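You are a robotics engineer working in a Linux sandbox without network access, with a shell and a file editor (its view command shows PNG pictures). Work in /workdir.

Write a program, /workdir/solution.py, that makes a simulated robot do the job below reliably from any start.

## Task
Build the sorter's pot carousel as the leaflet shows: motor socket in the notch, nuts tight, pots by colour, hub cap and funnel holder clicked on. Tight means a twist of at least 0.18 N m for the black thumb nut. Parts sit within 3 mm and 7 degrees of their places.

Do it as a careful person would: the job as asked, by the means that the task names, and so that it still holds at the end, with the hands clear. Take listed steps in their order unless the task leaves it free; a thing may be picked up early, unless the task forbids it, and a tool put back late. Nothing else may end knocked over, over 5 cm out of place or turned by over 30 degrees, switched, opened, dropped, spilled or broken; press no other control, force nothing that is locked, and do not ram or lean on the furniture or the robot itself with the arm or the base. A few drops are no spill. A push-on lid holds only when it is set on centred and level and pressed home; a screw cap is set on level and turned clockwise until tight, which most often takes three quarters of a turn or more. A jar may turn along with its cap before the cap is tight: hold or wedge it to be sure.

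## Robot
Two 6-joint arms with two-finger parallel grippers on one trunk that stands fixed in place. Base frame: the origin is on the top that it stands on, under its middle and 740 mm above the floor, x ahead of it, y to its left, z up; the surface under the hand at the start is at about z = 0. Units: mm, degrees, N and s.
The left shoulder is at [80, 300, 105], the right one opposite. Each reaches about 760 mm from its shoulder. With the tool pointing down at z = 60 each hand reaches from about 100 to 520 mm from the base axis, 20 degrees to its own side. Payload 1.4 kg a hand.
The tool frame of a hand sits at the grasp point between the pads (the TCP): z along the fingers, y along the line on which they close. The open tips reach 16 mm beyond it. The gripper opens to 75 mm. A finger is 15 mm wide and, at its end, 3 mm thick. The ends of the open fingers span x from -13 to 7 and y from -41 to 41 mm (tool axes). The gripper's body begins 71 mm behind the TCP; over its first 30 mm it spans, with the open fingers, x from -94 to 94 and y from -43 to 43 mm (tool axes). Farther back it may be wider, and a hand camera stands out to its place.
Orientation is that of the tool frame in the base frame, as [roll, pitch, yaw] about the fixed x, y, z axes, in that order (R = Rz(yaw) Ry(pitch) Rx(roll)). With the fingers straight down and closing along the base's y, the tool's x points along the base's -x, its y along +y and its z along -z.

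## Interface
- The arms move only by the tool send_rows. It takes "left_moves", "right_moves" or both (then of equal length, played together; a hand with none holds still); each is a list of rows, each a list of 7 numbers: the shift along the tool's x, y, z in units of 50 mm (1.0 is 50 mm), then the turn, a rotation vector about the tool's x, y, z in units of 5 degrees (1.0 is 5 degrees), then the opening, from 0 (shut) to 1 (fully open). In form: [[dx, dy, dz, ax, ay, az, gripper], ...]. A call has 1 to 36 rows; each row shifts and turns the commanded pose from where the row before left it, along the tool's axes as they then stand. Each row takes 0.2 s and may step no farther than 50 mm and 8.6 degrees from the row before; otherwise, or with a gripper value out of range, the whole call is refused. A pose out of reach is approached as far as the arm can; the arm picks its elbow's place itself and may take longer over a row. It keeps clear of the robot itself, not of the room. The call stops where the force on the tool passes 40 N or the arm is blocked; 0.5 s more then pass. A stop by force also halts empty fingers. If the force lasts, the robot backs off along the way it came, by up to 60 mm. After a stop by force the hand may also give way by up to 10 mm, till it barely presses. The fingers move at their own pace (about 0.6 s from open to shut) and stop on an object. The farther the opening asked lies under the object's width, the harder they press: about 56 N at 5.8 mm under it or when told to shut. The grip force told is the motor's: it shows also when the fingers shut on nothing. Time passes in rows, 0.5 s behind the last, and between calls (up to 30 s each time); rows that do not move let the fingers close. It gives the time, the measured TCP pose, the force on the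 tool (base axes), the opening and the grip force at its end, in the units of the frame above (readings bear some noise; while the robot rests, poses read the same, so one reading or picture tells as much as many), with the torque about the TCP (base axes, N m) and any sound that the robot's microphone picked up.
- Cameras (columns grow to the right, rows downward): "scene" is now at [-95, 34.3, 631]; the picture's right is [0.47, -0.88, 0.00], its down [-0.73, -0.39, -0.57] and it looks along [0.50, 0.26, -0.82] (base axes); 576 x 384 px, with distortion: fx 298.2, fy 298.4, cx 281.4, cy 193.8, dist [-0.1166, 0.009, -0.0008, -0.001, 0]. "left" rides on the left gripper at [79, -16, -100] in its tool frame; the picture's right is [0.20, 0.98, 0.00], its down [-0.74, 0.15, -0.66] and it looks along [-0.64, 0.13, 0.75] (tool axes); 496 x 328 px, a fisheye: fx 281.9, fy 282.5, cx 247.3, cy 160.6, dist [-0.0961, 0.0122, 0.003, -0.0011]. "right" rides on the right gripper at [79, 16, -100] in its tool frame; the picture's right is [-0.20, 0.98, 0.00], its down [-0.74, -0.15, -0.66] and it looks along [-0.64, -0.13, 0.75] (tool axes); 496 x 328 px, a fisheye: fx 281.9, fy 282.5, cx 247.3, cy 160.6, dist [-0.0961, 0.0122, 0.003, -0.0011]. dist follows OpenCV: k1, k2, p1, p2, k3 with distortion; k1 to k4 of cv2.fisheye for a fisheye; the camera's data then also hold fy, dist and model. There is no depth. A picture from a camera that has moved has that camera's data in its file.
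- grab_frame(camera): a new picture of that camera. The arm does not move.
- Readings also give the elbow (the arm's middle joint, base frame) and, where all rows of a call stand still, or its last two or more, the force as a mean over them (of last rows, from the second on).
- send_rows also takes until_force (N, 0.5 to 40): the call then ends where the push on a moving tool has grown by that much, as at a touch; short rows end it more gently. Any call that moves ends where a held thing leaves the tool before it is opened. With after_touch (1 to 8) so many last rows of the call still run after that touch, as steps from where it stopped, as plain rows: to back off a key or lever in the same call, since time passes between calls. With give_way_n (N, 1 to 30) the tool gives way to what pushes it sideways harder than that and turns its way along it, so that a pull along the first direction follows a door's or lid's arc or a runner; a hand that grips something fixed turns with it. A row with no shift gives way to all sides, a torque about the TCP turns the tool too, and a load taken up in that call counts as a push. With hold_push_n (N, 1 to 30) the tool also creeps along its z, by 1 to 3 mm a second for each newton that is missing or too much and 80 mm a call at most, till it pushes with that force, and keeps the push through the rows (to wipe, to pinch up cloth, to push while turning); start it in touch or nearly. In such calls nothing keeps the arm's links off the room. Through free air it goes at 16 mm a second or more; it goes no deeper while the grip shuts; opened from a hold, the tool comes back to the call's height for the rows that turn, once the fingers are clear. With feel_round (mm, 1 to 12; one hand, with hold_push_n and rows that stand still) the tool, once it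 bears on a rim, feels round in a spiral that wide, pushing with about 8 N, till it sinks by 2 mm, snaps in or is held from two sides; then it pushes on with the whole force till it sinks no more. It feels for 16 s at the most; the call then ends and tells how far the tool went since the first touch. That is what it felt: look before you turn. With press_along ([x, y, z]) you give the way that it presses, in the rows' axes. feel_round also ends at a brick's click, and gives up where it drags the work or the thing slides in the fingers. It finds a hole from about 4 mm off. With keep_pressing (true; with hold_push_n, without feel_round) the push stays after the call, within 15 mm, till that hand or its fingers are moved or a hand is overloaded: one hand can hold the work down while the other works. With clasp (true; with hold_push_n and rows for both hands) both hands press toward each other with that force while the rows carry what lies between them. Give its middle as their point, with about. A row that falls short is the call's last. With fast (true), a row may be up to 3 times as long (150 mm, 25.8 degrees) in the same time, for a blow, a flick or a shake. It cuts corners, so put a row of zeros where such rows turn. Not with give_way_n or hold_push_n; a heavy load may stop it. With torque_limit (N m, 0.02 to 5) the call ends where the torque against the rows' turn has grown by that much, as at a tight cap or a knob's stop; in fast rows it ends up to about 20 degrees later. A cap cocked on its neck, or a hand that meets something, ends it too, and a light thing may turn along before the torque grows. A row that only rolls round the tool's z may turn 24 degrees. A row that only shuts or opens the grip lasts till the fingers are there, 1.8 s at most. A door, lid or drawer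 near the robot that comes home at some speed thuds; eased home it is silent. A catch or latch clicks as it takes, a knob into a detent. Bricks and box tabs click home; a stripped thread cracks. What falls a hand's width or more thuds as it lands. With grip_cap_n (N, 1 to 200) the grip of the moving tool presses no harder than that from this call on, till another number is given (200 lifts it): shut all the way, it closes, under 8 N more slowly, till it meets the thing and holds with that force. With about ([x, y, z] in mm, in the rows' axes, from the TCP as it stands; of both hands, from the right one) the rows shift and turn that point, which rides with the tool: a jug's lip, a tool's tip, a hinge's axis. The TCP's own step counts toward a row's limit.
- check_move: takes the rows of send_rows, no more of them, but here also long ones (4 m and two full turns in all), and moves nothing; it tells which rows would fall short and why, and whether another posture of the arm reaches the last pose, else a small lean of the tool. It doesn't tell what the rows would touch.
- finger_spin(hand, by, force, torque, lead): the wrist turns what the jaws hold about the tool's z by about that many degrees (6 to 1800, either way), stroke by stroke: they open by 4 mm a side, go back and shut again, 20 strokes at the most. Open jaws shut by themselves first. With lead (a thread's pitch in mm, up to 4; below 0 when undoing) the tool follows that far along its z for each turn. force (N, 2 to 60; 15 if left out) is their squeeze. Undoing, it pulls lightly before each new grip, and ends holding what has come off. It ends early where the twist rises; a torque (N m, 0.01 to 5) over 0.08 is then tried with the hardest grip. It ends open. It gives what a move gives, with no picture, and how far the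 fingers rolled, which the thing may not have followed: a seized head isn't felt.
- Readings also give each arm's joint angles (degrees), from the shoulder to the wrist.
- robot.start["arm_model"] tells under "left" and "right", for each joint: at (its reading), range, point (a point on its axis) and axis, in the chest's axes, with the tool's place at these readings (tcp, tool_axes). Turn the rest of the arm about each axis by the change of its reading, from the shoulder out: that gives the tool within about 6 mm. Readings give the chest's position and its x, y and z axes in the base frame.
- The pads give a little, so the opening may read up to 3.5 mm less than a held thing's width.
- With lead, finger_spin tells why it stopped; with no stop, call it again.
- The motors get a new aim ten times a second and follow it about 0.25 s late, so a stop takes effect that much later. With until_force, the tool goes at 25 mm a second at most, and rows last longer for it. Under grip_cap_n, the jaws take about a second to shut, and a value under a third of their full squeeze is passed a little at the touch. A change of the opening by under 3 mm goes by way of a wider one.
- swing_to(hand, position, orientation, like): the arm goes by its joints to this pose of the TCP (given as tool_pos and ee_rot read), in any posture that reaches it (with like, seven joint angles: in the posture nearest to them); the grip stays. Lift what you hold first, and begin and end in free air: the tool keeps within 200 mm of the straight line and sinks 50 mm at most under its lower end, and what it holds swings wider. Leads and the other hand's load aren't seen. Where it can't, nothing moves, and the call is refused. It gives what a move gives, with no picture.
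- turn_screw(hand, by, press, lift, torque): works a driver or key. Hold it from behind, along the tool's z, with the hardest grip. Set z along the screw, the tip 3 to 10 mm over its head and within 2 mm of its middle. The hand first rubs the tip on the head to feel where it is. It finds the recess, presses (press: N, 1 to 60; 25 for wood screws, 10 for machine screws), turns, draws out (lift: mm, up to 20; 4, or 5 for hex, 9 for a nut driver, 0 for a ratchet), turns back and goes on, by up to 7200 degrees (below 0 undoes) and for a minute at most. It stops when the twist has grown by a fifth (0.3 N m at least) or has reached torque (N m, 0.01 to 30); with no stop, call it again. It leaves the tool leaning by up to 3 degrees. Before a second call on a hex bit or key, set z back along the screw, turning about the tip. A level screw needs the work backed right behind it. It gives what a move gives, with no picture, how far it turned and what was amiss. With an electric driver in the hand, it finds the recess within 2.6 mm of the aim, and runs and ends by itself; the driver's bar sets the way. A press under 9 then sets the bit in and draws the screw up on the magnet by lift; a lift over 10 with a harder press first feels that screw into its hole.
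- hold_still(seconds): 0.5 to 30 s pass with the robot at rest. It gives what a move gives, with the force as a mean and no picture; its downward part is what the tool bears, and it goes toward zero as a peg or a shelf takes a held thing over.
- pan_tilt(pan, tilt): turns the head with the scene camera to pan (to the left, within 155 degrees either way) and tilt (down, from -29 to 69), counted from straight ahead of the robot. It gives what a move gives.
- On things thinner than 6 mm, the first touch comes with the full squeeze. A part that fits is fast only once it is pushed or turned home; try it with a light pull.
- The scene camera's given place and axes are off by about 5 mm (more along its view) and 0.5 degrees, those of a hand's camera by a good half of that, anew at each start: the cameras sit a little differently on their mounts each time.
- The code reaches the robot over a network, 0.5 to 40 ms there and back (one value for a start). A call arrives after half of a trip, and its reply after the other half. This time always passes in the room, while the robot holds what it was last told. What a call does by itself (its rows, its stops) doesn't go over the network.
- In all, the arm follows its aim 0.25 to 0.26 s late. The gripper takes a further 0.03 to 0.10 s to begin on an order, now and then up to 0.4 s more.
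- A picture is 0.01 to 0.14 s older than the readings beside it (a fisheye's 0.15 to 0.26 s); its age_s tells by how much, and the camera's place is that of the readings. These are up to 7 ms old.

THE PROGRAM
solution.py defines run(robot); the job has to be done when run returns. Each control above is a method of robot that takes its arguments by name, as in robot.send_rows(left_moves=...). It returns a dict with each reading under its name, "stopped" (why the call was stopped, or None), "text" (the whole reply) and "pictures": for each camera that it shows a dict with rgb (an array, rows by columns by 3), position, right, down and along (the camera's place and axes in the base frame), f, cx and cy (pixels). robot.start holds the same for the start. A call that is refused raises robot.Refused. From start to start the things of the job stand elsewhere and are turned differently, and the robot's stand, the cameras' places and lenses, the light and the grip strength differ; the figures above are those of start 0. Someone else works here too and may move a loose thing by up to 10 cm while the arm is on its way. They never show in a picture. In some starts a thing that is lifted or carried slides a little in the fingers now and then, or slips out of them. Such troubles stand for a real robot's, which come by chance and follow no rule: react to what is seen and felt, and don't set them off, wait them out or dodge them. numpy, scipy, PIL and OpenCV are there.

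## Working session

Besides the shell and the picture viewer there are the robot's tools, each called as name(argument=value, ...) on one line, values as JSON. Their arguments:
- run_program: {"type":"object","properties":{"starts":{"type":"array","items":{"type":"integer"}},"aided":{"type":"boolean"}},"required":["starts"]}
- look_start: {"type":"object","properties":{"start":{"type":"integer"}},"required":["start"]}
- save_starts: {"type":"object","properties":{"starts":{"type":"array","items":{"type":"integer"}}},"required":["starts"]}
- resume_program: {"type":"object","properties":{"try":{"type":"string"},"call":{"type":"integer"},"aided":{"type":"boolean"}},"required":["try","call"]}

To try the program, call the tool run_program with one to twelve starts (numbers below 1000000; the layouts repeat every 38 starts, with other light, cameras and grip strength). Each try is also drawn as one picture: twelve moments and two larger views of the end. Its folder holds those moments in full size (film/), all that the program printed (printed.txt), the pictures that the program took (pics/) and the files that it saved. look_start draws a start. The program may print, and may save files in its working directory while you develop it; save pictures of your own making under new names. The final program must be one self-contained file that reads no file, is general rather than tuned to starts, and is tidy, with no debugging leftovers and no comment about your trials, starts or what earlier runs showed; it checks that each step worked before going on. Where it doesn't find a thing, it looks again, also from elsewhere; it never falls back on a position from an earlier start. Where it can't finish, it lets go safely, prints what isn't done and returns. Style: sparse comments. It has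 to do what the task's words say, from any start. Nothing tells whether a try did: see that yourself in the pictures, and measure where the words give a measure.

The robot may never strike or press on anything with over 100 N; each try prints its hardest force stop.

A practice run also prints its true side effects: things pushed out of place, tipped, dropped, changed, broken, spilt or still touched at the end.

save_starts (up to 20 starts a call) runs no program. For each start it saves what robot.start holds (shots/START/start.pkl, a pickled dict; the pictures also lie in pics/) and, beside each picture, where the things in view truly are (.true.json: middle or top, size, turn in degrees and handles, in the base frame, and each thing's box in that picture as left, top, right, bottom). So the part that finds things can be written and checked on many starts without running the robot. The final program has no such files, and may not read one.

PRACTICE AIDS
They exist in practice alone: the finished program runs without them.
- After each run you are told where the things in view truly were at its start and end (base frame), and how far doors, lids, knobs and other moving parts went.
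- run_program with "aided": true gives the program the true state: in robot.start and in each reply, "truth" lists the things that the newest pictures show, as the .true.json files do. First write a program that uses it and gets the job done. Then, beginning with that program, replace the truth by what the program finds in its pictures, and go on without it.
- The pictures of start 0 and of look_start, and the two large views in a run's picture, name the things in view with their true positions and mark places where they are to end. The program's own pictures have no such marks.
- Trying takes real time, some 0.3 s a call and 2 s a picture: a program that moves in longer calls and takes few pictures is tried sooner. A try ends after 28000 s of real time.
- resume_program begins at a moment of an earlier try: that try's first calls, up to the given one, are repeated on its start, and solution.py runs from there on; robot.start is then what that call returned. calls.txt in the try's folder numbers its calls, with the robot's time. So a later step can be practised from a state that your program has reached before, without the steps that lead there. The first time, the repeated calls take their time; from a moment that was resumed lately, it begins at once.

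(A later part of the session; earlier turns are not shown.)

```bash
cd /workdir && cat prog/30_view.py prog/40_world.py
```

```text
# ---------------------------------------------------------------- pictures

HUES = {'teal': (178, 22, 0.15, 0.4), 'orange': (20, 12, 0.45, 0.75), 'red': (357, 16, 0.35, 0.65), 'yellow': (47, 12, 0.45, 0.75),
        'green': (125, 30, 0.2, 0.5), 'blue': (222, 18, 0.4, 0.7), 'brass': (44, 14, 0.2, 0.85)}


def sample(image, uv):
    flat = uv.reshape(-1, 1, 2) if uv.ndim == 2 else uv.reshape(-1, uv.shape[-2], 2)
    if flat.size == 0:
        return np.zeros(uv.shape[:-1] + image.shape[2:])
    out = cv2.remap(image, flat.astype(np.float32), None, cv2.INTER_LINEAR, borderMode=cv2.BORDER_REPLICATE)
    return out.reshape(uv.shape[:-1] + image.shape[2:])


def cast(scene, rays):
    """Distance, paint, normal and number of the first shape that each ray meets; all in the camera's axes."""
    dist, normal = np.full(len(rays), 1e4), np.zeros((len(rays), 3))
    paint, which = np.zeros(len(rays), int), np.full(len(rays), -1)
    for k, (shape, T) in enumerate(scene):
        d, face = shape.cast(-T[:3, 3] @ T[:3, :3], rays @ T[:3, :3])
        hit = np.flatnonzero(d < dist)
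        dist[hit], paint[hit], which[hit] = d[hit], shape.paint[face[hit]], k
        normal[hit] = shape.normal[face[hit]] @ T[:3, :3].T
    return dist, paint, normal, which


class View:
    def __init__(self, camera, data, posture):
        self.camera, self.posture, self.rgb = camera, posture, np.ascontiguousarray(data['rgb'])
        self.h, self.w = self.rgb.shape[:2]
        self.f = np.array([data['f'], data.get('fy', data['f'])], float)
        self.c = np.array([data['cx'], data['cy']], float)
        self.dist, self.fisheye = np.array(data.get('dist', np.zeros(5)), float), data.get('model') == 'fisheye'
        u, _, vt = np.linalg.svd(np.array([data['right'], data['down'], data['along']], float).T)
        self.told = frame(u @ vt, data['position'])
        rgb = cv2.GaussianBlur(self.rgb.astype(np.float32), (0, 0), 0.6)
        self.img = rgb / max(np.percentile(rgb.max(2), 80), 20).astype(np.float32)
        y = self.img @ np.float32([0.3, 0.5, 0.2])
        self.tone = np.dstack([y, (self.img[..., 0] - y) * 0.9, (self.img[..., 2] - y) * 0.9])
        self.hsv = cv2.cvtColor(self.img + np.float32(0.02), cv2.COLOR_RGB2HSV)
        self.open = np.ones((self.h, self.w), np.float32)
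        if self.fisheye:
            self.open[norm(np.dstack(np.mgrid[:self.h, :self.w][::-1]) - self.c, axis=2) > 262] = 0
        self.keys = {}

    def pixels(self, P):
        """Pixels of points in the camera's axes."""
        x, y, z, k = P[..., 0], P[..., 1], P[..., 2], self.dist
        if self.fisheye:
            r = np.hypot(x, y) + 1e-9
            t = np.arctan2(r, z)
            s = np.minimum(t, 1.45) ** 2
            g = t * (1 + s * (k[0] + s * (k[1] + s * (k[2] + s * k[3])))) / r
            return np.stack([x * g, y * g], -1) * self.f + self.c
        x, y = x / np.maximum(z, 0.01), y / np.maximum(z, 0.01)
        s = np.minimum(x * x + y * y, 3.0)
        g = 1 + s * (k[0] + s * (k[1] + s * k[4]))
        return np.stack([x * g + 2 * k[2] * x * y + k[3] * (s + 2 * x * x),
                         y * g + 2 * k[3] * x * y + k[2] * (s + 2 * y * y)], -1) * self.f + self.c

    def rays(self, uv):
        target = (np.asarray(uv, float) - self.c) / self.f
        v = target.copy()
        for _ in range(8):
            r = norm(v, axis=-1, keepdims=True) + 1e-9
            d = np.concatenate([v / r * np.sin(r), np.cos(r)] if self.fisheye else [v, np.ones_like(r)], -1)
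            v = v + 1.15 * (target - (self.pixels(d) - self.c) / self.f)
        return unit(d)

    def shows(self, uv, rim=3):
        inside = np.all((uv > rim) & (uv < (self.w - 1 - rim, self.h - 1 - rim)), -1)
        return inside & (sample(self.open, np.clip(uv, -9, 999)) > 0.9)

    def key(self, paint):
        """How much each pixel looks like the paint, 0 to 1; None for a paint with no colour of its own."""
        if paint not in self.keys:
            h, s, v = np.moveaxis(self.hsv, 2, 0)
            key = None
            if paint in HUES:
                hue, width, pale, full = HUES[paint]
                key = ramp(np.abs(wrap(h - hue)), 1.3 * width, 0.7 * width) * ramp(s, pale, full)
            elif paint == 'black':
                r, g, b = np.moveaxis(self.img, 2, 0)
                light = np.maximum(r, g)
                around = np.clip(1.15 * cv2.morphologyEx(light, cv2.MORPH_CLOSE, np.ones((61, 61))), 0.3, 1)
                key = ramp(light / around, 0.66, 0.3) * ramp(r - b, 0.2, 0.1) * ramp(np.maximum(g - r, (b - r) / 2), 0.24, 0.15)
            elif paint == 'dark':
                key = ramp(v, 0.85, 0.25)
            self.keys[paint] = None if key is None else key.astype(np.float32)
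        return self.keys[paint]

    def outline(self, shape, T, others=(), most=300):
        """Points on the edges of a shape that should show here: place, direction, and the paints to either side."""
        eye = inv(T)[:3, 3]
        front = shape.facing(eye)[shape.sides]
        e = np.flatnonzero((front[:, 0] != front[:, 1]) | (shape.sharp & front[:, 0]))
        A, B = shape.ends[e, 0], shape.ends[e, 1]
        mid = (A + B) / 2 - eye
        run = np.r_[0, np.cumsum(norm(np.cross(B - A, mid), axis=1) / (mid * mid).sum(1) * self.f[0])]
        at = np.arange(0.7, run[-1], np.clip(run[-1] / most / 3, 1.5, 12))
        k = np.searchsorted(run, at) - 1
        P, along = A[k] + (B - A)[k] * ((at - run[k]) / np.diff(run)[k])[:, None], unit(B - A)[k]
        C = apply(T, P)
        ok = self.shows(self.pixels(C)) & (C[:, 2] > 10)
        P, C, along = P[ok], C[ok], along[ok]
        ray = unit(C)
        across = unit(np.cross(ray, along @ T[:3, :3].T)) / self.f[0]
        hits = cast([(shape, T), *others], np.vstack([ray + across * s for s in (-0.03, 0.03, -1.2, 1.2)]))
        dist, paint, normal, which = (a.reshape(4, len(P), *a.shape[1:]) for a in hits)
        dist = dist - norm(C, axis=1)
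        ok = (np.abs(dist[:2].min(0)) < 1.2) & (dist[2:].min(0) > -12) & ((paint[0] != paint[1]) | (paint[2] == paint[3]))
        for a, b in ((0, 1), (2, 3)):
            apart = (which[a] != which[b]) & (paint[a] == PAINTS.index('plain'))
            ok &= (paint[a] != paint[b]) | apart | ((normal[a] * normal[b]).sum(1) < 0.8)
        ok = np.flatnonzero(ok)
        ok = ok[::max(1, round(len(ok) / most))]
        return P[ok], along[ok], paint[2:].T[ok]

    def traces(self, T, P, along):
        """Pixels of edge points, the edges' normals, and the slopes along these with a twist of the shape."""
        C = apply(T, P)
        uv = self.pixels(C)
        D = np.stack([(self.pixels(C + 0.01 * T[:3, k]) - uv) / 0.01 for k in range(3)], 2)
        n = unit(np.einsum('nij,nj->ni', D, along))[:, ::-1] * (-1, 1)
        g = np.einsum('ni,nij->nj', n, D)
        return uv, n, np.c_[g, np.radians(np.cross(P, g))]

    def contrasts(self, paints):
        """For each coloured paint on just one side of edge points: its key, those points, and that side."""
        for p in np.unique(paints):
            side = (paints[:, 0] == p).astype(float) - (paints[:, 1] == p)
            if self.key(PAINTS[p]) is not None and side.any():
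                yield self.key(PAINTS[p]), side != 0, side[side != 0]

    def match(self, uv, n, paints, sigma):
        """Offsets along the normals to the likeliest edges, their strengths, and which of them have a colour."""
        reach = int(2.5 * sigma) + 2
        s = np.arange(-2 * reach - 6, 2 * reach + 7) / 2
        line, beside = uv[:, None] + s[:, None] * n[:, None], n[:, None, ::-1] * (-1, 1)
        tone = sum(sample(self.tone, line + beside * k) for k in (-1.0, 0.0, 1.0)) / 3
        power = norm(tone[:, 8:-4] - tone[:, 4:-8], axis=2)
        gate, keyed = np.zeros(power.shape), np.zeros(len(n), bool)
        for key, m, side in self.contrasts(paints):
            k = sample(key, line[m])
            change = (k[:, 1:-11] + k[:, 3:-9] - k[:, 9:-3] - k[:, 11:-1]) / 2 * side[:, None]
            gate[m], keyed = np.maximum(gate[m], ramp(change, 0.05, 0.4)), keyed | m
        gate[~keyed] = 1
        peak = (power[:, 1:-1] >= power[:, :-2]) & (power[:, 1:-1] > power[:, 2:]) & self.shows(line[:, 7:-7], 1)
        value = (power / (power + 0.1) * gate * ramp(power, 0.015, 0.04))[:, 1:-1] * peak
        i, k = np.arange(len(n)), np.argmax(value * np.exp(-0.5 * (s[7:-7] / (sigma + 1)) ** 2), 1)
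        a, b, c = power[i, k], power[i, k + 1], power[i, k + 2]
        return s[k + 7] + 0.25 * np.clip((c - a) / (2 * b - a - c + 1e-6), -1, 1), value[i, k], keyed

    def best_shifts(self, uv, n, paints, spread, count):
        """Shifts in the picture, within a covariance, that lay the edge points on the most contrast."""
        reach = min(3 * np.sqrt(np.diag(spread).max()) + 2, 90)
        step = max(1.0, reach / 18)
        grid = np.dstack(np.meshgrid(*[np.arange(-reach, reach + 0.1, step)] * 2))
        few = slice(None, None, max(1, len(uv) // 130))
        spots, n, paints = grid.reshape(-1, 1, 2) + uv[few], n[few], paints[few]
        gap = n * max(1.5, step)

        def change(image, m):
            image = cv2.GaussianBlur(image, (0, 0), 0.6 * step)
            return sample(image, spots[:, m] - gap[m]) - sample(image, spots[:, m] + gap[m])

        power = norm(change(self.tone, slice(None)), axis=2)
        value = 0.3 * power / (power + 0.15)
        for key, m, side in self.contrasts(paints):
            value[:, m] += change(key, m) * side
        value = (value * self.shows(spots)).mean(1).reshape(grid.shape[:2])
        value = (value - np.median(value)) * np.exp(-0.06 * ((grid @ inv(spread + np.eye(2))) * grid).sum(2))
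        peaks = value >= cv2.dilate(value, np.ones((5, 5)))
        return grid[peaks][np.argsort(-value[peaks])[:count]]

    def refine(self, shape, T, prior, others=(), only=None):
        """Fits a shape's pose to the edges, from a guess with a covariance; None if too little of it shows."""
        def edges(y):
            P, along, paints = self.outline(shape, T @ twist(y), others)
            m = slice(None) if only is None else only(P, paints)
            return P[m], along[m], paints[m]

        first = edges(np.zeros(6))
        if len(first[0]) < 12:
            return None
        uv, n, J = self.traces(T, *first[:2])
        sigma, starts, centre = np.sqrt(((J @ prior) * J).sum(1).mean()), [np.zeros(6)], first[0].mean(0)
        if sigma > 2.5:
            at = self.pixels(apply(T, centre))
            D = np.array([self.pixels(apply(T @ twist(0.01 * e), centre)) - at for e in np.eye(6)]).T / 0.01
            gain = prior @ D.T @ inv(D @ prior @ D.T + 0.1 * np.eye(2))
            starts = [gain @ s for s in self.best_shifts(uv, n, first[2], D @ prior @ D.T, 2)]
            sigma = np.sqrt(((J @ (prior - gain @ D @ prior)) * J).sum(1).mean() + (sigma / 6) ** 2)
        fits = [Fit(self, T, y, prior, edges, np.clip(sigma, 1.2, 7)) for y in starts]
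        return max(fits, key=lambda fit: fit.score - 0.004 * fit.surprise)


class Fit:
    """A pose T in the camera's axes, the information that the picture gives on it, and how well the edges agree."""

    def __init__(self, view, T, y, prior, edges, sigma):
        self.T, self.score, self.surprise, self.count = T, 0.0, 0.0, 0
        for k, s in enumerate(np.r_[np.geomspace(sigma, 1.0, 3 + int(sigma)), 0.8, 0.8]):
            if k % 3 == 0:
                P, along, paints = edges(y)
                if len(P) < 12:
                    return
            uv, n, J = view.traces(T @ twist(y), P, along)
            d, strength, keyed = view.match(uv, n, paints, s)
            w = strength * np.where(keyed, 1, 0.5) / (1 + (d / (0.7 * s)) ** 2) / (0.9 * s) ** 2
            J = np.c_[J, (paints[:, 1] == 0).astype(float) - (paints[:, 0] == 0)]
            H, b = J.T @ (J * w[:, None]), J.T @ (d * w)
            swell = H[:6, 6] / (H[6, 6] + 0.3 ** -2)
            H, b = H[:6, :6] - np.outer(swell, H[6, :6]), b[:6] - swell * b[6]
            step = np.linalg.solve(np.eye(6) + prior @ H, prior @ b - y)
            y = y + step
        hit = ramp(np.abs(d), 1.8, 0.8) * ramp(strength, 0.08, 0.3)
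        self.T, self.H, self.b, self.count = T @ twist(y), H, b - H @ step, len(P)
        self.score = np.average(hit, weights=np.where(keyed, 1, 0.3))
        self.surprise = y @ np.linalg.solve(prior + 1e-6 * np.eye(6), y)


# ---------------------------------------------------------------- the estimate of arms, cameras and parts

PLAY = np.array([0.15, 0.13, 0.13, 0.17, 0.17, 0.22])
OFFSETS = np.array([0.6, 0.7, 0.7, 2.5, 2.0, 2.8])
FLEX = np.array([0, 0.04, 0.03, 0.55, 0.45, 0])


class Trouble(Exception):
    pass


class Lost(Trouble):
    def __init__(self, part):
        super().__init__(f'the {part.name} is not where it was')
        self.part = part


class Node:
    """A pose T from a parent (a node, a hand or None for the room), and six numbers of the state that correct it."""

    def __init__(self, index, name=None, kind=None):
        self.at, self.name, self.kind = slice(index, index + 6), name, kind
        self.parent = self.T = None
        self.sure = False


class World:
    """One Kalman filter: per arm the joints' offsets, flex and play; then the cameras' and the parts' poses."""

    def __init__(self):
        self.arm = {'left': 0, 'right': 18}
        self.cameras = {name: Node(36 + 6 * k) for k, name in enumerate([*SIDE, 'scene'])}
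        self.feet = {'left': Node(54), 'right': Node(60)}
        self.parts = {name: Node(66 + 6 * k, name, kind) for k, (name, kind) in enumerate(KINDS.items())}
        self.x = np.zeros(66 + 6 * len(KINDS))
        self.P = np.zeros((len(self.x),) * 2)
        self.q, self.opening, self.hands = {}, {}, list(SIDE)
        for hand, k in self.arm.items():
            self.x[k + 6:k + 12] = FLEX
            self.P[k:k + 18, k:k + 18] = np.diag(np.r_[OFFSETS, 0.4 * FLEX, PLAY] ** 2)
            self.put(self.feet[hand], shift(60, 300 * SIDE[hand], 0), (10, 8, 5, 0.4, 0.4, 0.01))
            self.x[self.feet[hand].at] = 0, 0, 0, 0, -0.95, 0
            self.put(self.cameras[hand], camera_mount(hand), (1.7, 1.7, 3.3, 0.2, 0.2, 0.2), hand)
        self.put(self.cameras['scene'], np.eye(4), (3.5, 3.5, 7, 0.4, 0.4, 0.4))

    def known(self):
        return [part for part in self.parts.values() if part.T is not None]

    def held(self, hand):
        return next((part for part in self.known() if part.parent == hand), None)

    def put(self, node, T, sigma, parent=None):
        node.T, node.parent = T, parent
        self.x[node.at] = self.P[node.at] = self.P[:, node.at] = 0
        self.loosen(node, sigma)

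    def loosen(self, node, sigma):
        """Adds doubt about a node's pose, along and about its parent's axes."""
        R = np.kron(np.eye(2), node.T[:3, :3])
        self.P[node.at, node.at] += R.T @ np.diag(np.square(sigma)) @ R

    def renewed(self, hand, q):
        """The state's slice for an arm's play, and the share of it that is new once the arm has moved to q."""
        moved = np.abs(q - self.q.get(hand, q))
        fresh = np.minimum(0.5 * np.minimum(np.maximum(moved - 0.08, 0) / 0.6, 1) + moved.max() / 40, 1)
        return slice(self.arm[hand] + 12, self.arm[hand] + 18), fresh

    def read(self, hand, q, opening):
        play, fresh = self.renewed(hand, q)
        keep = np.sqrt(1 - fresh)
        self.x[play] *= keep
        self.P[play] *= keep[:, None]
        self.P[:, play] *= keep
        self.P[play, play] += np.diag(fresh * PLAY ** 2)
        self.q[hand], self.opening[hand] = q, opening

    def errors(self, hand, q):
        """The matrix that gives true minus read joint angles from the state."""
        part, E = self.held(hand), np.zeros((6, len(self.x)))
        torque = gravity(hand, q, part.kind.mass if part else 0.0)
        E[:, self.arm[hand]:self.arm[hand] + 18] = np.c_[np.eye(6), np.diag(torque), np.eye(6)]
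        return E

    def true_joints(self, hand, q=None):
        q = self.q[hand] if q is None else q
        return q + self.errors(hand, q) @ self.x

    def joints(self, hand, T):
        """The readings at which the tool will truly be at T."""
        q, x = ik(hand, inv(self.root(hand)) @ T), self.x.copy()
        if np.isnan(q).any():
            raise Trouble('a pose is out of reach')
        guess = q - self.errors(hand, q) @ x
        play, fresh = self.renewed(hand, guess)
        x[play] *= np.sqrt(1 - fresh)
        return q - self.errors(hand, guess) @ x

    def root(self, hand):
        return self.pose(self.feet[hand]) @ inv(self.feet[hand].T)

    def link(self, node):
        """A node's pose in the room, and its twist for a change of the state."""
        if node is None:
            return np.eye(4), np.zeros((6, len(self.x)))
        if isinstance(node, str):
            E, root = self.errors(node, self.q[node]), self.root(node)
            q = self.q[node] + E @ self.x
            return root @ fk(node, q), self.link(self.feet[node])[1] + adjoint(root) @ jacobian(node, q, 0) @ E
        T, B = self.link(node.parent)
        T = T @ node.T @ twist(self.x[node.at])
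        B[:, node.at] += adjoint(T)
        return T, B

    def pose(self, node):
        if isinstance(node, str):
            return self.root(node) @ fk(node, self.true_joints(node))
        return np.eye(4) if node is None else self.pose(node.parent) @ node.T @ twist(self.x[node.at])

    def between(self, a, b):
        """The pose of b from a, and its twist in b's axes for a change of the state."""
        (A, Ba), (B, Bb) = self.link(a), self.link(b)
        return inv(A) @ B, adjoint(inv(B)) @ (Bb - Ba)

    def attach(self, node, parent, turn=0.0):
        """Gives a node another parent, and may turn its axes about its z."""
        T, B = self.between(parent, node)
        T, B = T @ rz(turn), adjoint(rz(-turn)) @ B
        self.P[node.at] = B @ self.P
        self.P[:, node.at] = self.P @ B.T
        node.T, node.parent, self.x[node.at] = T, parent, 0

    def update(self, a, b, T, H, push=np.zeros(6)):
        """Takes in that b lies at T from a, with the information H."""
        before = self.x.copy()
        for _ in range(3):
            now, B = self.between(a, b)
            PB = self.P @ B.T
            gain = PB @ inv(np.eye(6) + H @ B @ PB)
            self.x = before + gain @ (H @ (untwist(inv(now) @ T) + B @ (self.x - before)) + push)
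        self.P -= gain @ H @ PB.T
        self.P = (self.P + self.P.T) / 2

    def tie(self, a, b, T, sigma):
        """Takes in that b lies at T from a, with these doubts along and about a's axes."""
        R = np.kron(np.eye(2), T[:3, :3])
        self.update(a, b, T, R.T @ np.diag(1 / np.square(sigma)) @ R)

    def centre(self, part, hand, point):
        """Takes in that the shut fingers have brought a point of the part, and its axis, into their middle."""
        T = self.between(hand, part)[0]
        n = T[1, :3]
        J = np.array([np.r_[n, np.radians(np.cross(point, n))] / 0.3, np.r_[0, 0, 0, np.cross((0, 0, 1), n)] / 1.5])
        off = np.array([apply(T, point)[1] / 0.3, np.degrees(n[2]) / 1.5])
        self.update(hand, part, T, J.T @ J, -J.T @ off)

    def camera(self, view):
        node = self.cameras[view.camera]
        if view.camera == 'scene':
            node.T = view.told
        return node

    def family(self, part):
        """A part and all that is mounted on it."""
        return [part] + [p for child in self.known() if child.parent is part for p in self.family(child)]

    def scene(self, view, without=()):
        """The shapes that may hide things in a view, in its camera's axes."""
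        shapes = [(part.kind.shape, self.pose(part)) for part in self.known() if part not in without]
        for hand, (q, opening) in view.posture.items():
            frames = self.root(hand) @ np.array(chain(hand, self.true_joints(hand, q)))
            shapes += [(FINGERS[s], frames[6] @ shift(0, s * opening / 2, 0)) for s in FINGERS] + [(PALM, frames[6])]
            shapes += [(FOOT, self.pose(self.feet[hand])), *zip(LIMBS[:2] if hand == view.camera else LIMBS, frames)]
            shapes += [] if hand == view.camera else [(BRACKET, frames[6])]
        back = inv(self.pose(self.camera(view)))
        return [(shape, back @ T) for shape, T in shapes + [(MAST, np.eye(4))]]

    def view(self, camera, data):
        return View(camera, data, {hand: (self.q[hand], self.opening[hand]) for hand in SIDE})

    def take_in(self, view, node, fit, doubt):
        soften = inv(np.eye(6) + fit.H @ np.diag(np.square(doubt)))
        self.update(self.camera(view), node, fit.T, soften @ fit.H, soften @ fit.b)

    def in_sight(self, view, part):
        T = self.between(self.camera(view), part)[0]
        return len(view.outline(part.kind.shape, T, self.scene(view, [part]))[0]) > 60

    def see(self, view, part, stray=None, loose=None):
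        """Corrects the estimate by a part's edges, if they show in place or where loose may have strayed. Gives a score."""
        T, B = self.between(self.camera(view), part)
        others, loose = self.scene(view, [part]), loose or part
        doubt = np.array([2, 2, 2, 1, 1, 1] if part.kind.rough else [0.15] * 6)
        prior = B @ self.P @ B.T + np.diag(doubt ** 2)
        fit = view.refine(part.kind.shape, T, prior, others)
        score = fit.score if fit and fit.surprise < 30 else 0.0
        if stray is not None and score < 0.8:
            D = B[:, loose.at] @ np.kron(np.eye(2), loose.T[:3, :3]).T * stray
            wide = view.refine(part.kind.shape, T, prior + D @ D.T, others)
            if wide and wide.surprise < 30 and wide.count > 45 and wide.score > max(score + 0.08, 0.58):
                fit, score = wide, wide.score
                self.loosen(loose, stray)
        if score < (0.6 if stray is None else 0.5) or fit.count < 14 + 11 * view.fisheye:
            return 0.0
        self.take_in(view, part, fit, doubt)
        return score

    def see_fingers(self, view):
        """Finds the camera's true place on the hand from the outline of the open fingers."""
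        hand, half = view.camera, self.opening[view.camera] / 2
        pair = joined([(FINGERS[s], shift(0, s * half, 0)) for s in FINGERS])
        T, B = self.between(self.cameras[hand], hand)
        doubt = np.array([0.25, 0.15, 0.25, 0.2, 0.2, 0.2])
        fit = view.refine(pair, T, B @ self.P @ B.T + np.diag(doubt ** 2),
                          only=lambda P, paints: (paints.min(1) == 0) & (P[:, 2] > -34))
        if fit is None or fit.score < 0.7:
            return False
        self.take_in(view, hand, fit, doubt)
        return True
```

```bash
cd /workdir && cat prog/45_find.py prog/60_arm.py
```

```text
# ---------------------------------------------------------------- finding things anywhere

RESTS = {'funnel': [(0, 360), (180, 360), (73.3, 20), (61.6, 20)], 'motor': [(0, 360)]}
BERTHS = {'plate': (-8, 35, 12, 30), 'funnel': (88, -88, 8, 14)}
RIMS = {'leaflet': ([shift(x) @ ry(-63) for x in (500, 520, 540)], rounded(148, 210, 1, 0, 2), ry(90) @ shift(0, 0, -148), [0]),
        'basket': ([shift(0, 0, 80)], rounded(170, 130, 25, 0, 4), shift(0, 0, -80), range(-9, 10, 3)),
        'tray': ([shift(0, 0, 8)], rounded(140, 145, 12, 0), shift(0, 0, -8), range(-8, 9, 2)),
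        'turntable': ([shift(0, 0, 7)], ring(88, 0), shift(0, 0, -7), [0])}


def sort_of(part):
    return part.name.split()[-1]


def blur(image, sigma):
    return cv2.GaussianBlur(image.astype(np.float32), (0, 0), sigma)


def correlate(image, template):
    return cv2.matchTemplate(image.astype(np.float32), template.astype(np.float32), cv2.TM_CCORR)


def resting(shape, T, floor):
    """The pose T, raised or lowered till the shape touches the floor."""
    return shift(0, 0, floor - apply(T, shape.points)[..., 2].min(-1)) @ T


def floor_at(world, p, part=None):
    """The height of what lies under a point, and how far it is from there to a tray's rim."""
    floor, rim = 0.0, 99.0
    for tray in world.known():
        if sort_of(tray) == 'tray':
            at = apply(inv(world.pose(tray)), np.r_[p[:2], 0])[:2]
            outside = (np.abs(at) - (139, 144)).max()
            floor, rim = 4.0 if outside < 0 else floor, min(rim, abs(outside))
            if tray.name == 'white tray' and part and part.name in BERTHS:
                *middle, height, reach = BERTHS[part.name]
                floor = height if norm(at - middle) < reach else floor
    return floor, rim


def on_level(eye, rays, z):
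    return eye + rays * ((z - eye[2]) / np.minimum(rays[..., 2], -1e-3))[..., None]


def edge_chart(world, views, plane, step):
    """All views laid on a plane: its grid, the edges' doubled directions, the saturation, and where any view shows it."""
    grid = np.dstack(np.meshgrid(np.arange(-60, 750, step), np.arange(-900, 901, step), [0.0]))
    total, seen = np.zeros((*grid.shape[:2], 3), np.float32), np.zeros(grid.shape[:2], np.float32)
    for view in views:
        C = apply(inv(world.pose(world.camera(view))) @ plane, grid)
        uv, coarse = view.pixels(C), C[::4, ::4].reshape(-1, 3)
        free = cast(world.scene(view), unit(coarse))[0] > norm(coarse, axis=1) - 25
        free = cv2.resize(free.reshape(C[::4, ::4].shape[:2]).astype(np.float32), C.shape[1::-1])
        shown = view.shows(uv) & (free > 0.95) & (C[..., 2] > 0.3 * norm(C, axis=2))
        tone, saturation = blur(sample(view.tone, np.clip(uv, -9, 999)), 0.7), sample(view.hsv, np.clip(uv, -9, 999))[..., 1]
        gx, gy = cv2.Sobel(tone, -1, 1, 0) / 4, cv2.Sobel(tone, -1, 0, 1) / 4
        power = np.sqrt((gx * gx + gy * gy).sum(2)) + 1e-6
        weight = 1 / power / (power + 0.06)
        total += np.dstack([(gx * gx - gy * gy).sum(2) * weight, 2 * (gx * gy).sum(2) * weight, saturation]) * shown[..., None]
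        seen += shown
    return grid, *np.moveaxis(total / np.maximum(seen, 1)[..., None], 2, 0), np.minimum(seen, 1)


def find_by_rim(world, views, part, allowed, step=3.0):
    """Scores and poses for a thing with no colour of its own, by its rim among the edges."""
    planes, loop, offset, yaws = RIMS[sort_of(part)]
    found, n = [], int(norm(loop, axis=1).max() / step) + 4
    for plane in planes:
        grid, cosine, sine, saturation, seen = edge_chart(world, views, plane, step)
        places = apply(plane, grid + offset[:3, 3])
        coloured = cv2.blur(ramp(saturation, 0.18, 0.32) * seen, (n, n)) / (cv2.blur(seen, (n, n)) + 0.01)
        fitting = allowed(places) * (np.abs(places[..., 2]) < 15) * (1 - 0.6 * ramp(coloured, 0.45, 0.85))
        for yaw in yaws:
            A, sides = apply(rz(yaw), loop)[:, :2] / step, np.zeros((4, 2 * n + 1, 2 * n + 1, 3), np.float32)
            for a, b in zip(A, np.roll(A, 1, 0)):
                x, y = unit(b - a)
                cv2.line(sides[round(np.arctan2(y, x) * 2 / np.pi) % 4], *np.round([a + n, b + n]).astype(int).tolist(),
                         (y * y - x * x, -2 * x * y, 1))
            scores = []
            for side in sides:
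                c, s, shown = (cv2.filter2D(chart, -1, blur(side[..., k], 0.9) / side[..., 2].sum(), borderType=cv2.BORDER_CONSTANT)
                               for k, chart in enumerate((cosine, sine, seen)))
                scores.append((c + s + 0.05) / (0.25 + 0.8 * shown))
            score = (np.mean(scores, 0) + np.min(scores, 0)) / 2 * fitting
            for _ in range(3):
                at = np.unravel_index(np.argmax(score), score.shape)
                found.append((score[at], plane @ shift(*grid[at]) @ rz(yaw) @ offset))
                score[norm(grid - grid[at], axis=2) < 130] = 0
    return sorted(found, key=lambda f: -f[0])


class Patch:
    """A small square picture of a paint's key round a point in the room, less what known things account for."""
    SIZE, MORE = 20, 12

    def __init__(self, world, view, scene, paint, point, reach):
        self.camera, self.paint = world.pose(world.camera(view)), PAINTS.index(paint)
        centre = apply(inv(self.camera), point)
        step = max(reach / norm(centre) / (self.SIZE - 5), 0.5 / view.f[0])
        right = unit(np.cross((0, 1, 0), centre))
        grid = np.arange(-self.SIZE - self.MORE, self.SIZE + self.MORE + 1) * step
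        self.rays = unit(unit(centre) + grid[None, :, None] * right + grid[:, None, None] * np.cross(unit(centre), right))
        uv, self.soft = view.pixels(self.rays), max(1 / (step * view.f[0]), 0.6)
        dist, paints = (a.reshape(uv.shape[:2]) for a in cast(scene, self.rays.reshape(-1, 3))[:2])
        taken = cv2.dilate((paints == self.paint).astype(np.uint8), np.ones((3, 3)), iterations=int(2 * self.soft + 1))
        self.valid = view.shows(uv) & (dist > norm(centre) - 0.5 * reach) & (taken == 0)
        self.key = sample(view.key(paint), np.clip(uv, -9, 999)) * self.valid

    def match(self, shape, T, slide):
        """How well the shape's paint covers the key, slid by up to so many cells; its share in sight; the ray there."""
        rays = self.rays[self.MORE:-self.MORE, self.MORE:-self.MORE]
        dist, paints = cast([(shape, inv(self.camera) @ T)], rays.reshape(-1, 3))[:2]
        painted = (paints == self.paint).reshape(rays.shape[:2])
        model, around = blur(painted, self.soft), 0.5 + 0.5 * (blur(painted, 2 + self.soft) > 0.04)
        cut = slice(self.MORE - slide, len(self.key) - self.MORE + slide)
        key, valid = self.key[cut, cut], self.valid[cut, cut]
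        both, shown = correlate(key, model), np.maximum(correlate(valid, model ** 2), 0) + 1e-3
        share = shown / ((model ** 2).sum() + 0.01)
        score = both / np.sqrt(shown * (np.maximum(correlate(key ** 2, around), 0) + 1e-3)) * ramp(both / shown, 0.1, 0.45)
        i, j = np.unravel_index(np.argmax(score * ramp(share, 0.1, 0.6)), score.shape)
        ray = self.camera[:3, :3] @ self.rays[self.SIZE + self.MORE - slide + i, self.SIZE + self.MORE - slide + j]
        return score[i, j], min(share[i, j], 1.0), ray


def blobs(view, camera, scene, paint, height, reach, allowed):
    """Points at a height in the room where a paint stands out on about the right scale, and nothing known explains it."""
    key = blur(view.key(paint) * view.open, 0.8)
    uv = 2 * np.argwhere(key[::2, ::2] > 0.25)[:, ::-1]
    uv, sums = uv[::1 + len(uv) // 6000], cv2.integral(key)
    rays = view.rays(uv)
    points = on_level(camera[:3, 3], rays @ camera[:3, :3].T, height)
    away, (dist, paints) = norm(points - camera[:3, 3], axis=1), cast(scene, rays)[:2]

    def mean(radius):
        (u0, v0), (u1, v1) = (np.clip(uv + s * (radius * view.f[0] / away + 1)[:, None], 0, (view.w, view.h)).astype(int).T for s in (-1, 1))
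        return (sums[v1, u1] - sums[v0, u1] - sums[v1, u0] + sums[v0, u0]) / np.maximum((u1 - u0) * (v1 - v0), 1)

    worth = key[uv[:, 1], uv[:, 0]] * (mean(0.5 * reach) - mean(1.8 * reach)) / (mean(0.5 * reach) + 0.1)
    worth *= allowed(points) & (dist > away - reach / 2) & (paints != PAINTS.index(paint))
    for _ in range(8):
        if worth.max(initial=0) > 0.1:
            yield points[np.argmax(worth)]
            worth[norm(points - points[np.argmax(worth)], axis=1) < max(reach, 25)] = 0


def find_by_paint(world, views, part, shape, allowed):
    """Scores and poses for a coloured part: tries its ways to rest on each blob, then checks them in all views."""
    paint, found = part.kind.paint, []
    painted = shape.faces[shape.paint == PAINTS.index(paint)].reshape(-1, 3)
    anchor = (painted.min(0) + painted.max(0)) / 2
    reach = norm(painted - anchor, axis=1).max()
    step = {0: 360, 1: 12, 2: 12}.get(part.kind.turns)
    rests = [resting(shape, rz(yaw) @ ry(lean) @ shift(*-anchor), 0)
             for lean, step in RESTS.get(part.name, [(0, step)]) for yaw in range(0, 360 // (part.kind.turns or 1), step)]
    height = np.mean([apply(T, anchor)[2] for T in rests])
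    scenes = [world.scene(view, world.family(part)) for view in views]
    for view, scene in zip(views, scenes):
        camera = world.pose(world.camera(view))
        for seed in blobs(view, camera, scene, paint, height + 2, reach, allowed):
            patch, eye, matches = Patch(world, view, scene, paint, seed, reach), camera[:3, 3], []
            for T in rests:
                at = apply(T, anchor)
                floor = floor_at(world, on_level(eye, seed - eye, at[2] + 6), part)[0]
                score, share, ray = patch.match(shape, shift(*on_level(eye, seed - eye, at[2] + floor) - at) @ T, Patch.MORE)
                floor = floor_at(world, on_level(eye, ray, at[2] + 6), part)[0]
                matches.append((score * ramp(share, 0.1, 0.6), shift(*on_level(eye, ray, at[2] + floor) - at) @ T))
            found += sorted(matches, key=lambda f: -f[0])[:5]
    checked = []
    for first, T in distinct(sorted(found, key=lambda f: -f[0])[:60])[:12]:
        score, share = np.array([Patch(world, view, scene, paint, apply(T, anchor), reach).match(shape, T, 5)[:2]
                                 for view, scene in zip(views, scenes)]).T
        checked.append(((first * 0.5 + score @ share ** 2) / (0.55 + share @ share), T))
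    return sorted(checked, key=lambda f: -f[0])


def distinct(found):
    kept = []
    for score, T in found:
        if all(norm(untwist(inv(other) @ T)) > 11 for _, other in kept):
            kept.append((score, T))
    return kept


def doubts(world, part, T):
    """How far off a part that was found may be: it lies flat unless it is at a tray's rim or stands on a point."""
    rim = floor_at(world, apply(T, part.kind.shape.middle), part)[1]
    loose = not part.kind.rough and part.name != 'base' and rim < part.kind.shape.radius + 8
    lean = 10 if loose else 5 if part.name == 'funnel' else 0.3
    return np.array([9, 9, 6 if part.name == 'leaflet' else 3 if loose else 0.7, lean, lean, 3 if part.kind.rough else 9])


def find(world, views, part, near=None, barred=(), least=1.28):
    """Looks for a part all over the views, or near a point, and enters it in the estimate. Tells whether it is there."""
    def allowed(P):
        ok = (P[..., 0] > -40) & (P[..., 0] < 660) & (np.hypot(P[..., 0] - 60, np.abs(P[..., 1]) - 300) < 680)
        if near is not None:
            ok &= norm(P[..., :2] - near[:2], axis=-1) < 170
        for p, radius in barred:
            ok &= norm(P[..., :2] - p[:2], axis=-1) > radius
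        return ok

    family = world.family(part)
    shape = joined([(p.kind.shape, np.eye(4) if p is part else world.between(part, p)[0]) for p in family])
    if part.kind.paint:
        found = distinct([f for f in find_by_paint(world, views, part, shape, allowed) if f[0] > 0.5])[:5]
    else:
        found = [f for f in find_by_rim(world, views, part, allowed)[:1] if f[0] > 0.3]
    if part.name == 'turntable':
        found = [(score + 0.25, shift(0, 0, floor_at(world, T[:3, 3])[0]) @ T) for score, T in found]
    if part.name in ('turntable', 'motor'):
        found = [(score, T @ rz(yaw)) for score, T in found[:2] for yaw in range(0, 90, 10)]
    best = (0.0, None)
    for score, T in found:
        R, fits = np.kron(np.eye(2), T[:3, :3]), []
        for view in views:
            camera = world.pose(world.camera(view))
            fit = view.refine(shape, inv(camera) @ T, R.T @ np.diag(np.square(doubts(world, part, T) * 0.6)) @ R,
                              world.scene(view, family))
            fits += [(fit.count, fit.score, camera @ fit.T)] if fit and fit.count else []
        total = score + sum(count * value for count, value, _ in fits) / (sum(f[0] for f in fits) + 10)
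        if total > best[0]:
            best = total, T
            count, value, fitted = max(fits, key=lambda f: f[0] * f[1] ** 3, default=(0, 0, T))
            if value > 0.6:
                best = total, shift(*fitted[:2, 3] - T[:2, 3], 0) @ T @ rz(heading(inv(T) @ fitted) if part.kind.turns else 0)
    total, T = best
    if total < least:
        return False
    if part.T is not None and part.name == 'motor':
        T = T @ rz(90 * np.round(heading(inv(T) @ world.pose(part)) / 90))
    world.put(part, T, doubts(world, part, T))
    for view in views:
        world.see(view, part)
    return True


def survey(world, views, names):
    """Finds things in the given order: the big ones come first, as they hide and carry the small ones."""
    for name in names:
        part, plate = world.parts[name], world.parts['plate']
        trays = [(world.pose(p)[:3, 3], 255) for p in world.known() if sort_of(p) == 'tray' and p is not part]
        near = world.pose(plate)[:3, 3] if name == 'white tray' and plate.T is not None else None
        large = part.kind.rough
        find(world, views, part, near, trays if large and name != 'leaflet' else (), 1.0 if large else 1.28)


def label_votes(world, view, motor):
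    """For the motor's four sides: how surely the pale label, which is over the socket, shows there or does not."""
    x, z = (a.ravel() for a in np.meshgrid(np.arange(-12, 13, 2.0), np.arange(14, 27, 1.5)))
    band, rim = np.c_[x, np.full(len(x), -21.3), z], np.c_[x, np.full((len(x), 2), (-21.3, 35))]
    votes = np.zeros(4)
    for k in range(4):
        T = world.between(world.camera(view), motor)[0] @ rz(90 * k)
        C = apply(T, np.vstack([band, rim]))
        clear = view.shows(view.pixels(C)) & (cast(world.scene(view), unit(C))[0] > norm(C, axis=1) - 3)
        light = np.median(sample(view.img, np.clip(view.pixels(C), -9, 999)).max(1).reshape(2, -1), 1)
        facing = T[:3, 1] @ unit(C[0])
        weight = ramp(facing, 0.15, 0.33) * ramp(16 * facing * view.f[0] / norm(C[0]), 2.5, 5) * (clear.mean() > 0.85)
        votes[k] = weight * np.clip((light[0] / (light[1] + 0.01) - 0.49) / 0.045, -4, 4)
    return votes


# ---------------------------------------------------------------- moving a soft arm

STIFFNESS = np.radians([80, 80, 80, 10, 10, 10])
FRICTION = np.array([0.3, 0.5, 0.6, 0.5, 0.35, 0.5])
ROCKING = (2.0, 2.0, -1.7, -1.7, 1.3, 1.3, -1.0, -1.0, 0.7, 0)


def take_readings(world, reply):
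    for hand in SIDE:
        q = np.delete(reply[f'{hand}_joint angles'], 2)
        p = fk(hand, q)[:3, 3]
        J = jacobian(hand, q, p)[:3]
        finer = J.T @ np.linalg.solve(J @ J.T + 2 * np.eye(3), reply[f'{hand}_tool_pos'] - p)
        world.read(hand, q + finer, reply[f'{hand}_opening'])


class Arm:
    """Keeps track of the commanded joint angles (aim), and of how far they have to lead the read ones (sag)."""

    def __init__(self, robot, world, hand):
        self.robot, self.world, self.hand = robot, world, hand
        self.aim, self.bias, self.opening, self.adrift = self.q, np.zeros(6), 75.0, True
        self.reply, self.clicked = robot.start, False

    @property
    def q(self):
        return self.world.q[self.hand]

    def sag(self, q):
        part = self.world.held(self.hand)
        return self.bias - (gravity(self.hand, q, part.kind.mass if part else 0) - gravity(self.hand, q, 0)) / STIFFNESS

    def note(self, reply):
        self.reply = reply
        self.clicked |= any('heard' in line and ('snap' in line or 'click' in line) for line in reply['text'].splitlines())
        take_readings(self.world, reply)

    def send(self, aims, rest=0, openings=(), **options):
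        """One row to each aim, or more where the step is long. Tells whether all rows ran."""
        rows, last, most = [], self.aim, 2.5 if options.get('fast') else 1
        for k, aim in enumerate(np.clip([*aims, *[aims[-1] if len(aims) else last] * rest], LOW + 0.3, HIGH - 0.3)):
            self.opening = openings[k] if k < len(openings) else self.opening
            step = untwist(inv(fk(self.hand, last)) @ fk(self.hand, aim))
            poses = fk(self.hand, np.linspace(last, aim, 2 + int(max(norm(step[:3]) / 46, norm(step[3:]) / 8) / most)))
            rows += [[*(untwist(D) / (50, 50, 50, 5, 5, 5)).tolist(), self.opening / 75] for D in inv(poses[:-1]) @ poses[1:]]
            last = aim
        for k in range(0, len(rows), 36):
            self.note(self.robot.send_rows(**{f'{self.hand}_moves': rows[k:k + 36]}, **options))
            through = not self.reply['stopped'] and 'short' not in self.reply['text']
            if not through:
                last, self.adrift = self.q + self.sag(self.q), True
                break
        self.aim, part = last, self.world.held(self.hand)
        if part and self.world.opening[self.hand] < 12:
            self.world.attach(part, None)
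            raise Lost(part)
        return through

    def glide(self, waypoints, pace=1.0):
        """Aims that take the joints through the waypoints, with a lead for sag and friction."""
        aims, last = [], self.q
        for q in waypoints:
            poses = fk(self.hand, np.linspace(last, q, 9))
            steps = np.array([untwist(D) for D in inv(poses[:-1]) @ poses[1:]])
            n = 1 + int(8 * max(norm(steps[:, :3], axis=1).max() / 30, norm(steps[:, 3:], axis=1).max() / 5.3) / pace)
            t, lead = np.linspace(0, 1, n + 1)[1:, None], 0.8 * FRICTION * np.clip((q - last) / 0.4, -1, 1)
            aims += [p + self.sag(p) + lead for p in last + (q - last) * (t - 0.07 * np.sin(2 * np.pi * t))]
            last = q
        return aims

    def miss(self, q):
        """The TCP's shift from where it is at these readings."""
        return fk(self.hand, self.q)[:3, 3] - fk(self.hand, q)[:3, 3]

    def settle(self, way, pace=1.0, tolerance=1.5, tries=3):
        """Goes along the waypoints, then rocks the joints ever less so that friction leaves them at the last one."""
        aims, q = self.glide(way, pace), way[-1]
        for _ in range(tries):
            aims += [q + self.sag(q) + k * FRICTION * (1, 1, -1, 1, -1, 1) for k in ROCKING]
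            if not self.send(aims, rest=1):
                return False
            aims, self.bias = [], self.bias + np.clip(q - self.q, -1, 1) * np.where(np.abs(q - self.q) > 0.3, 0.8, 0.4)
            if norm(self.miss(q) * (1, 1, 0.5)) < tolerance:
                break
        return True

    def pushing(self, q, point, force, torque=(0, 0, 0)):
        """The aim that makes a point of the tool bear on something with this force and torque at the readings q."""
        J = jacobian(self.hand, q, point)
        return q + self.sag(q) + (np.degrees(J[:3]).T @ force / 1000 + J[3:].T @ torque) / STIFFNESS

    def grip(self, opening):
        self.opening = opening
        return self.send([], rest=2)

    def swing(self, aim):
        """Sets the aim outright, which makes it known again."""
        T = fk(self.hand, aim)
        try:
            self.note(self.robot.swing_to(hand=self.hand, position=T[:3, 3].tolist(), like=np.insert(aim, 2, 0).tolist(),
                                          orientation=Rotation.from_matrix(T[:3, :3]).as_euler('xyz', degrees=True).tolist()))
        except self.robot.Refused:
            return False
        self.adrift = bool(self.reply['stopped'])
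        self.aim = self.q + self.sag(self.q) if self.adrift else aim
        return not self.adrift
```

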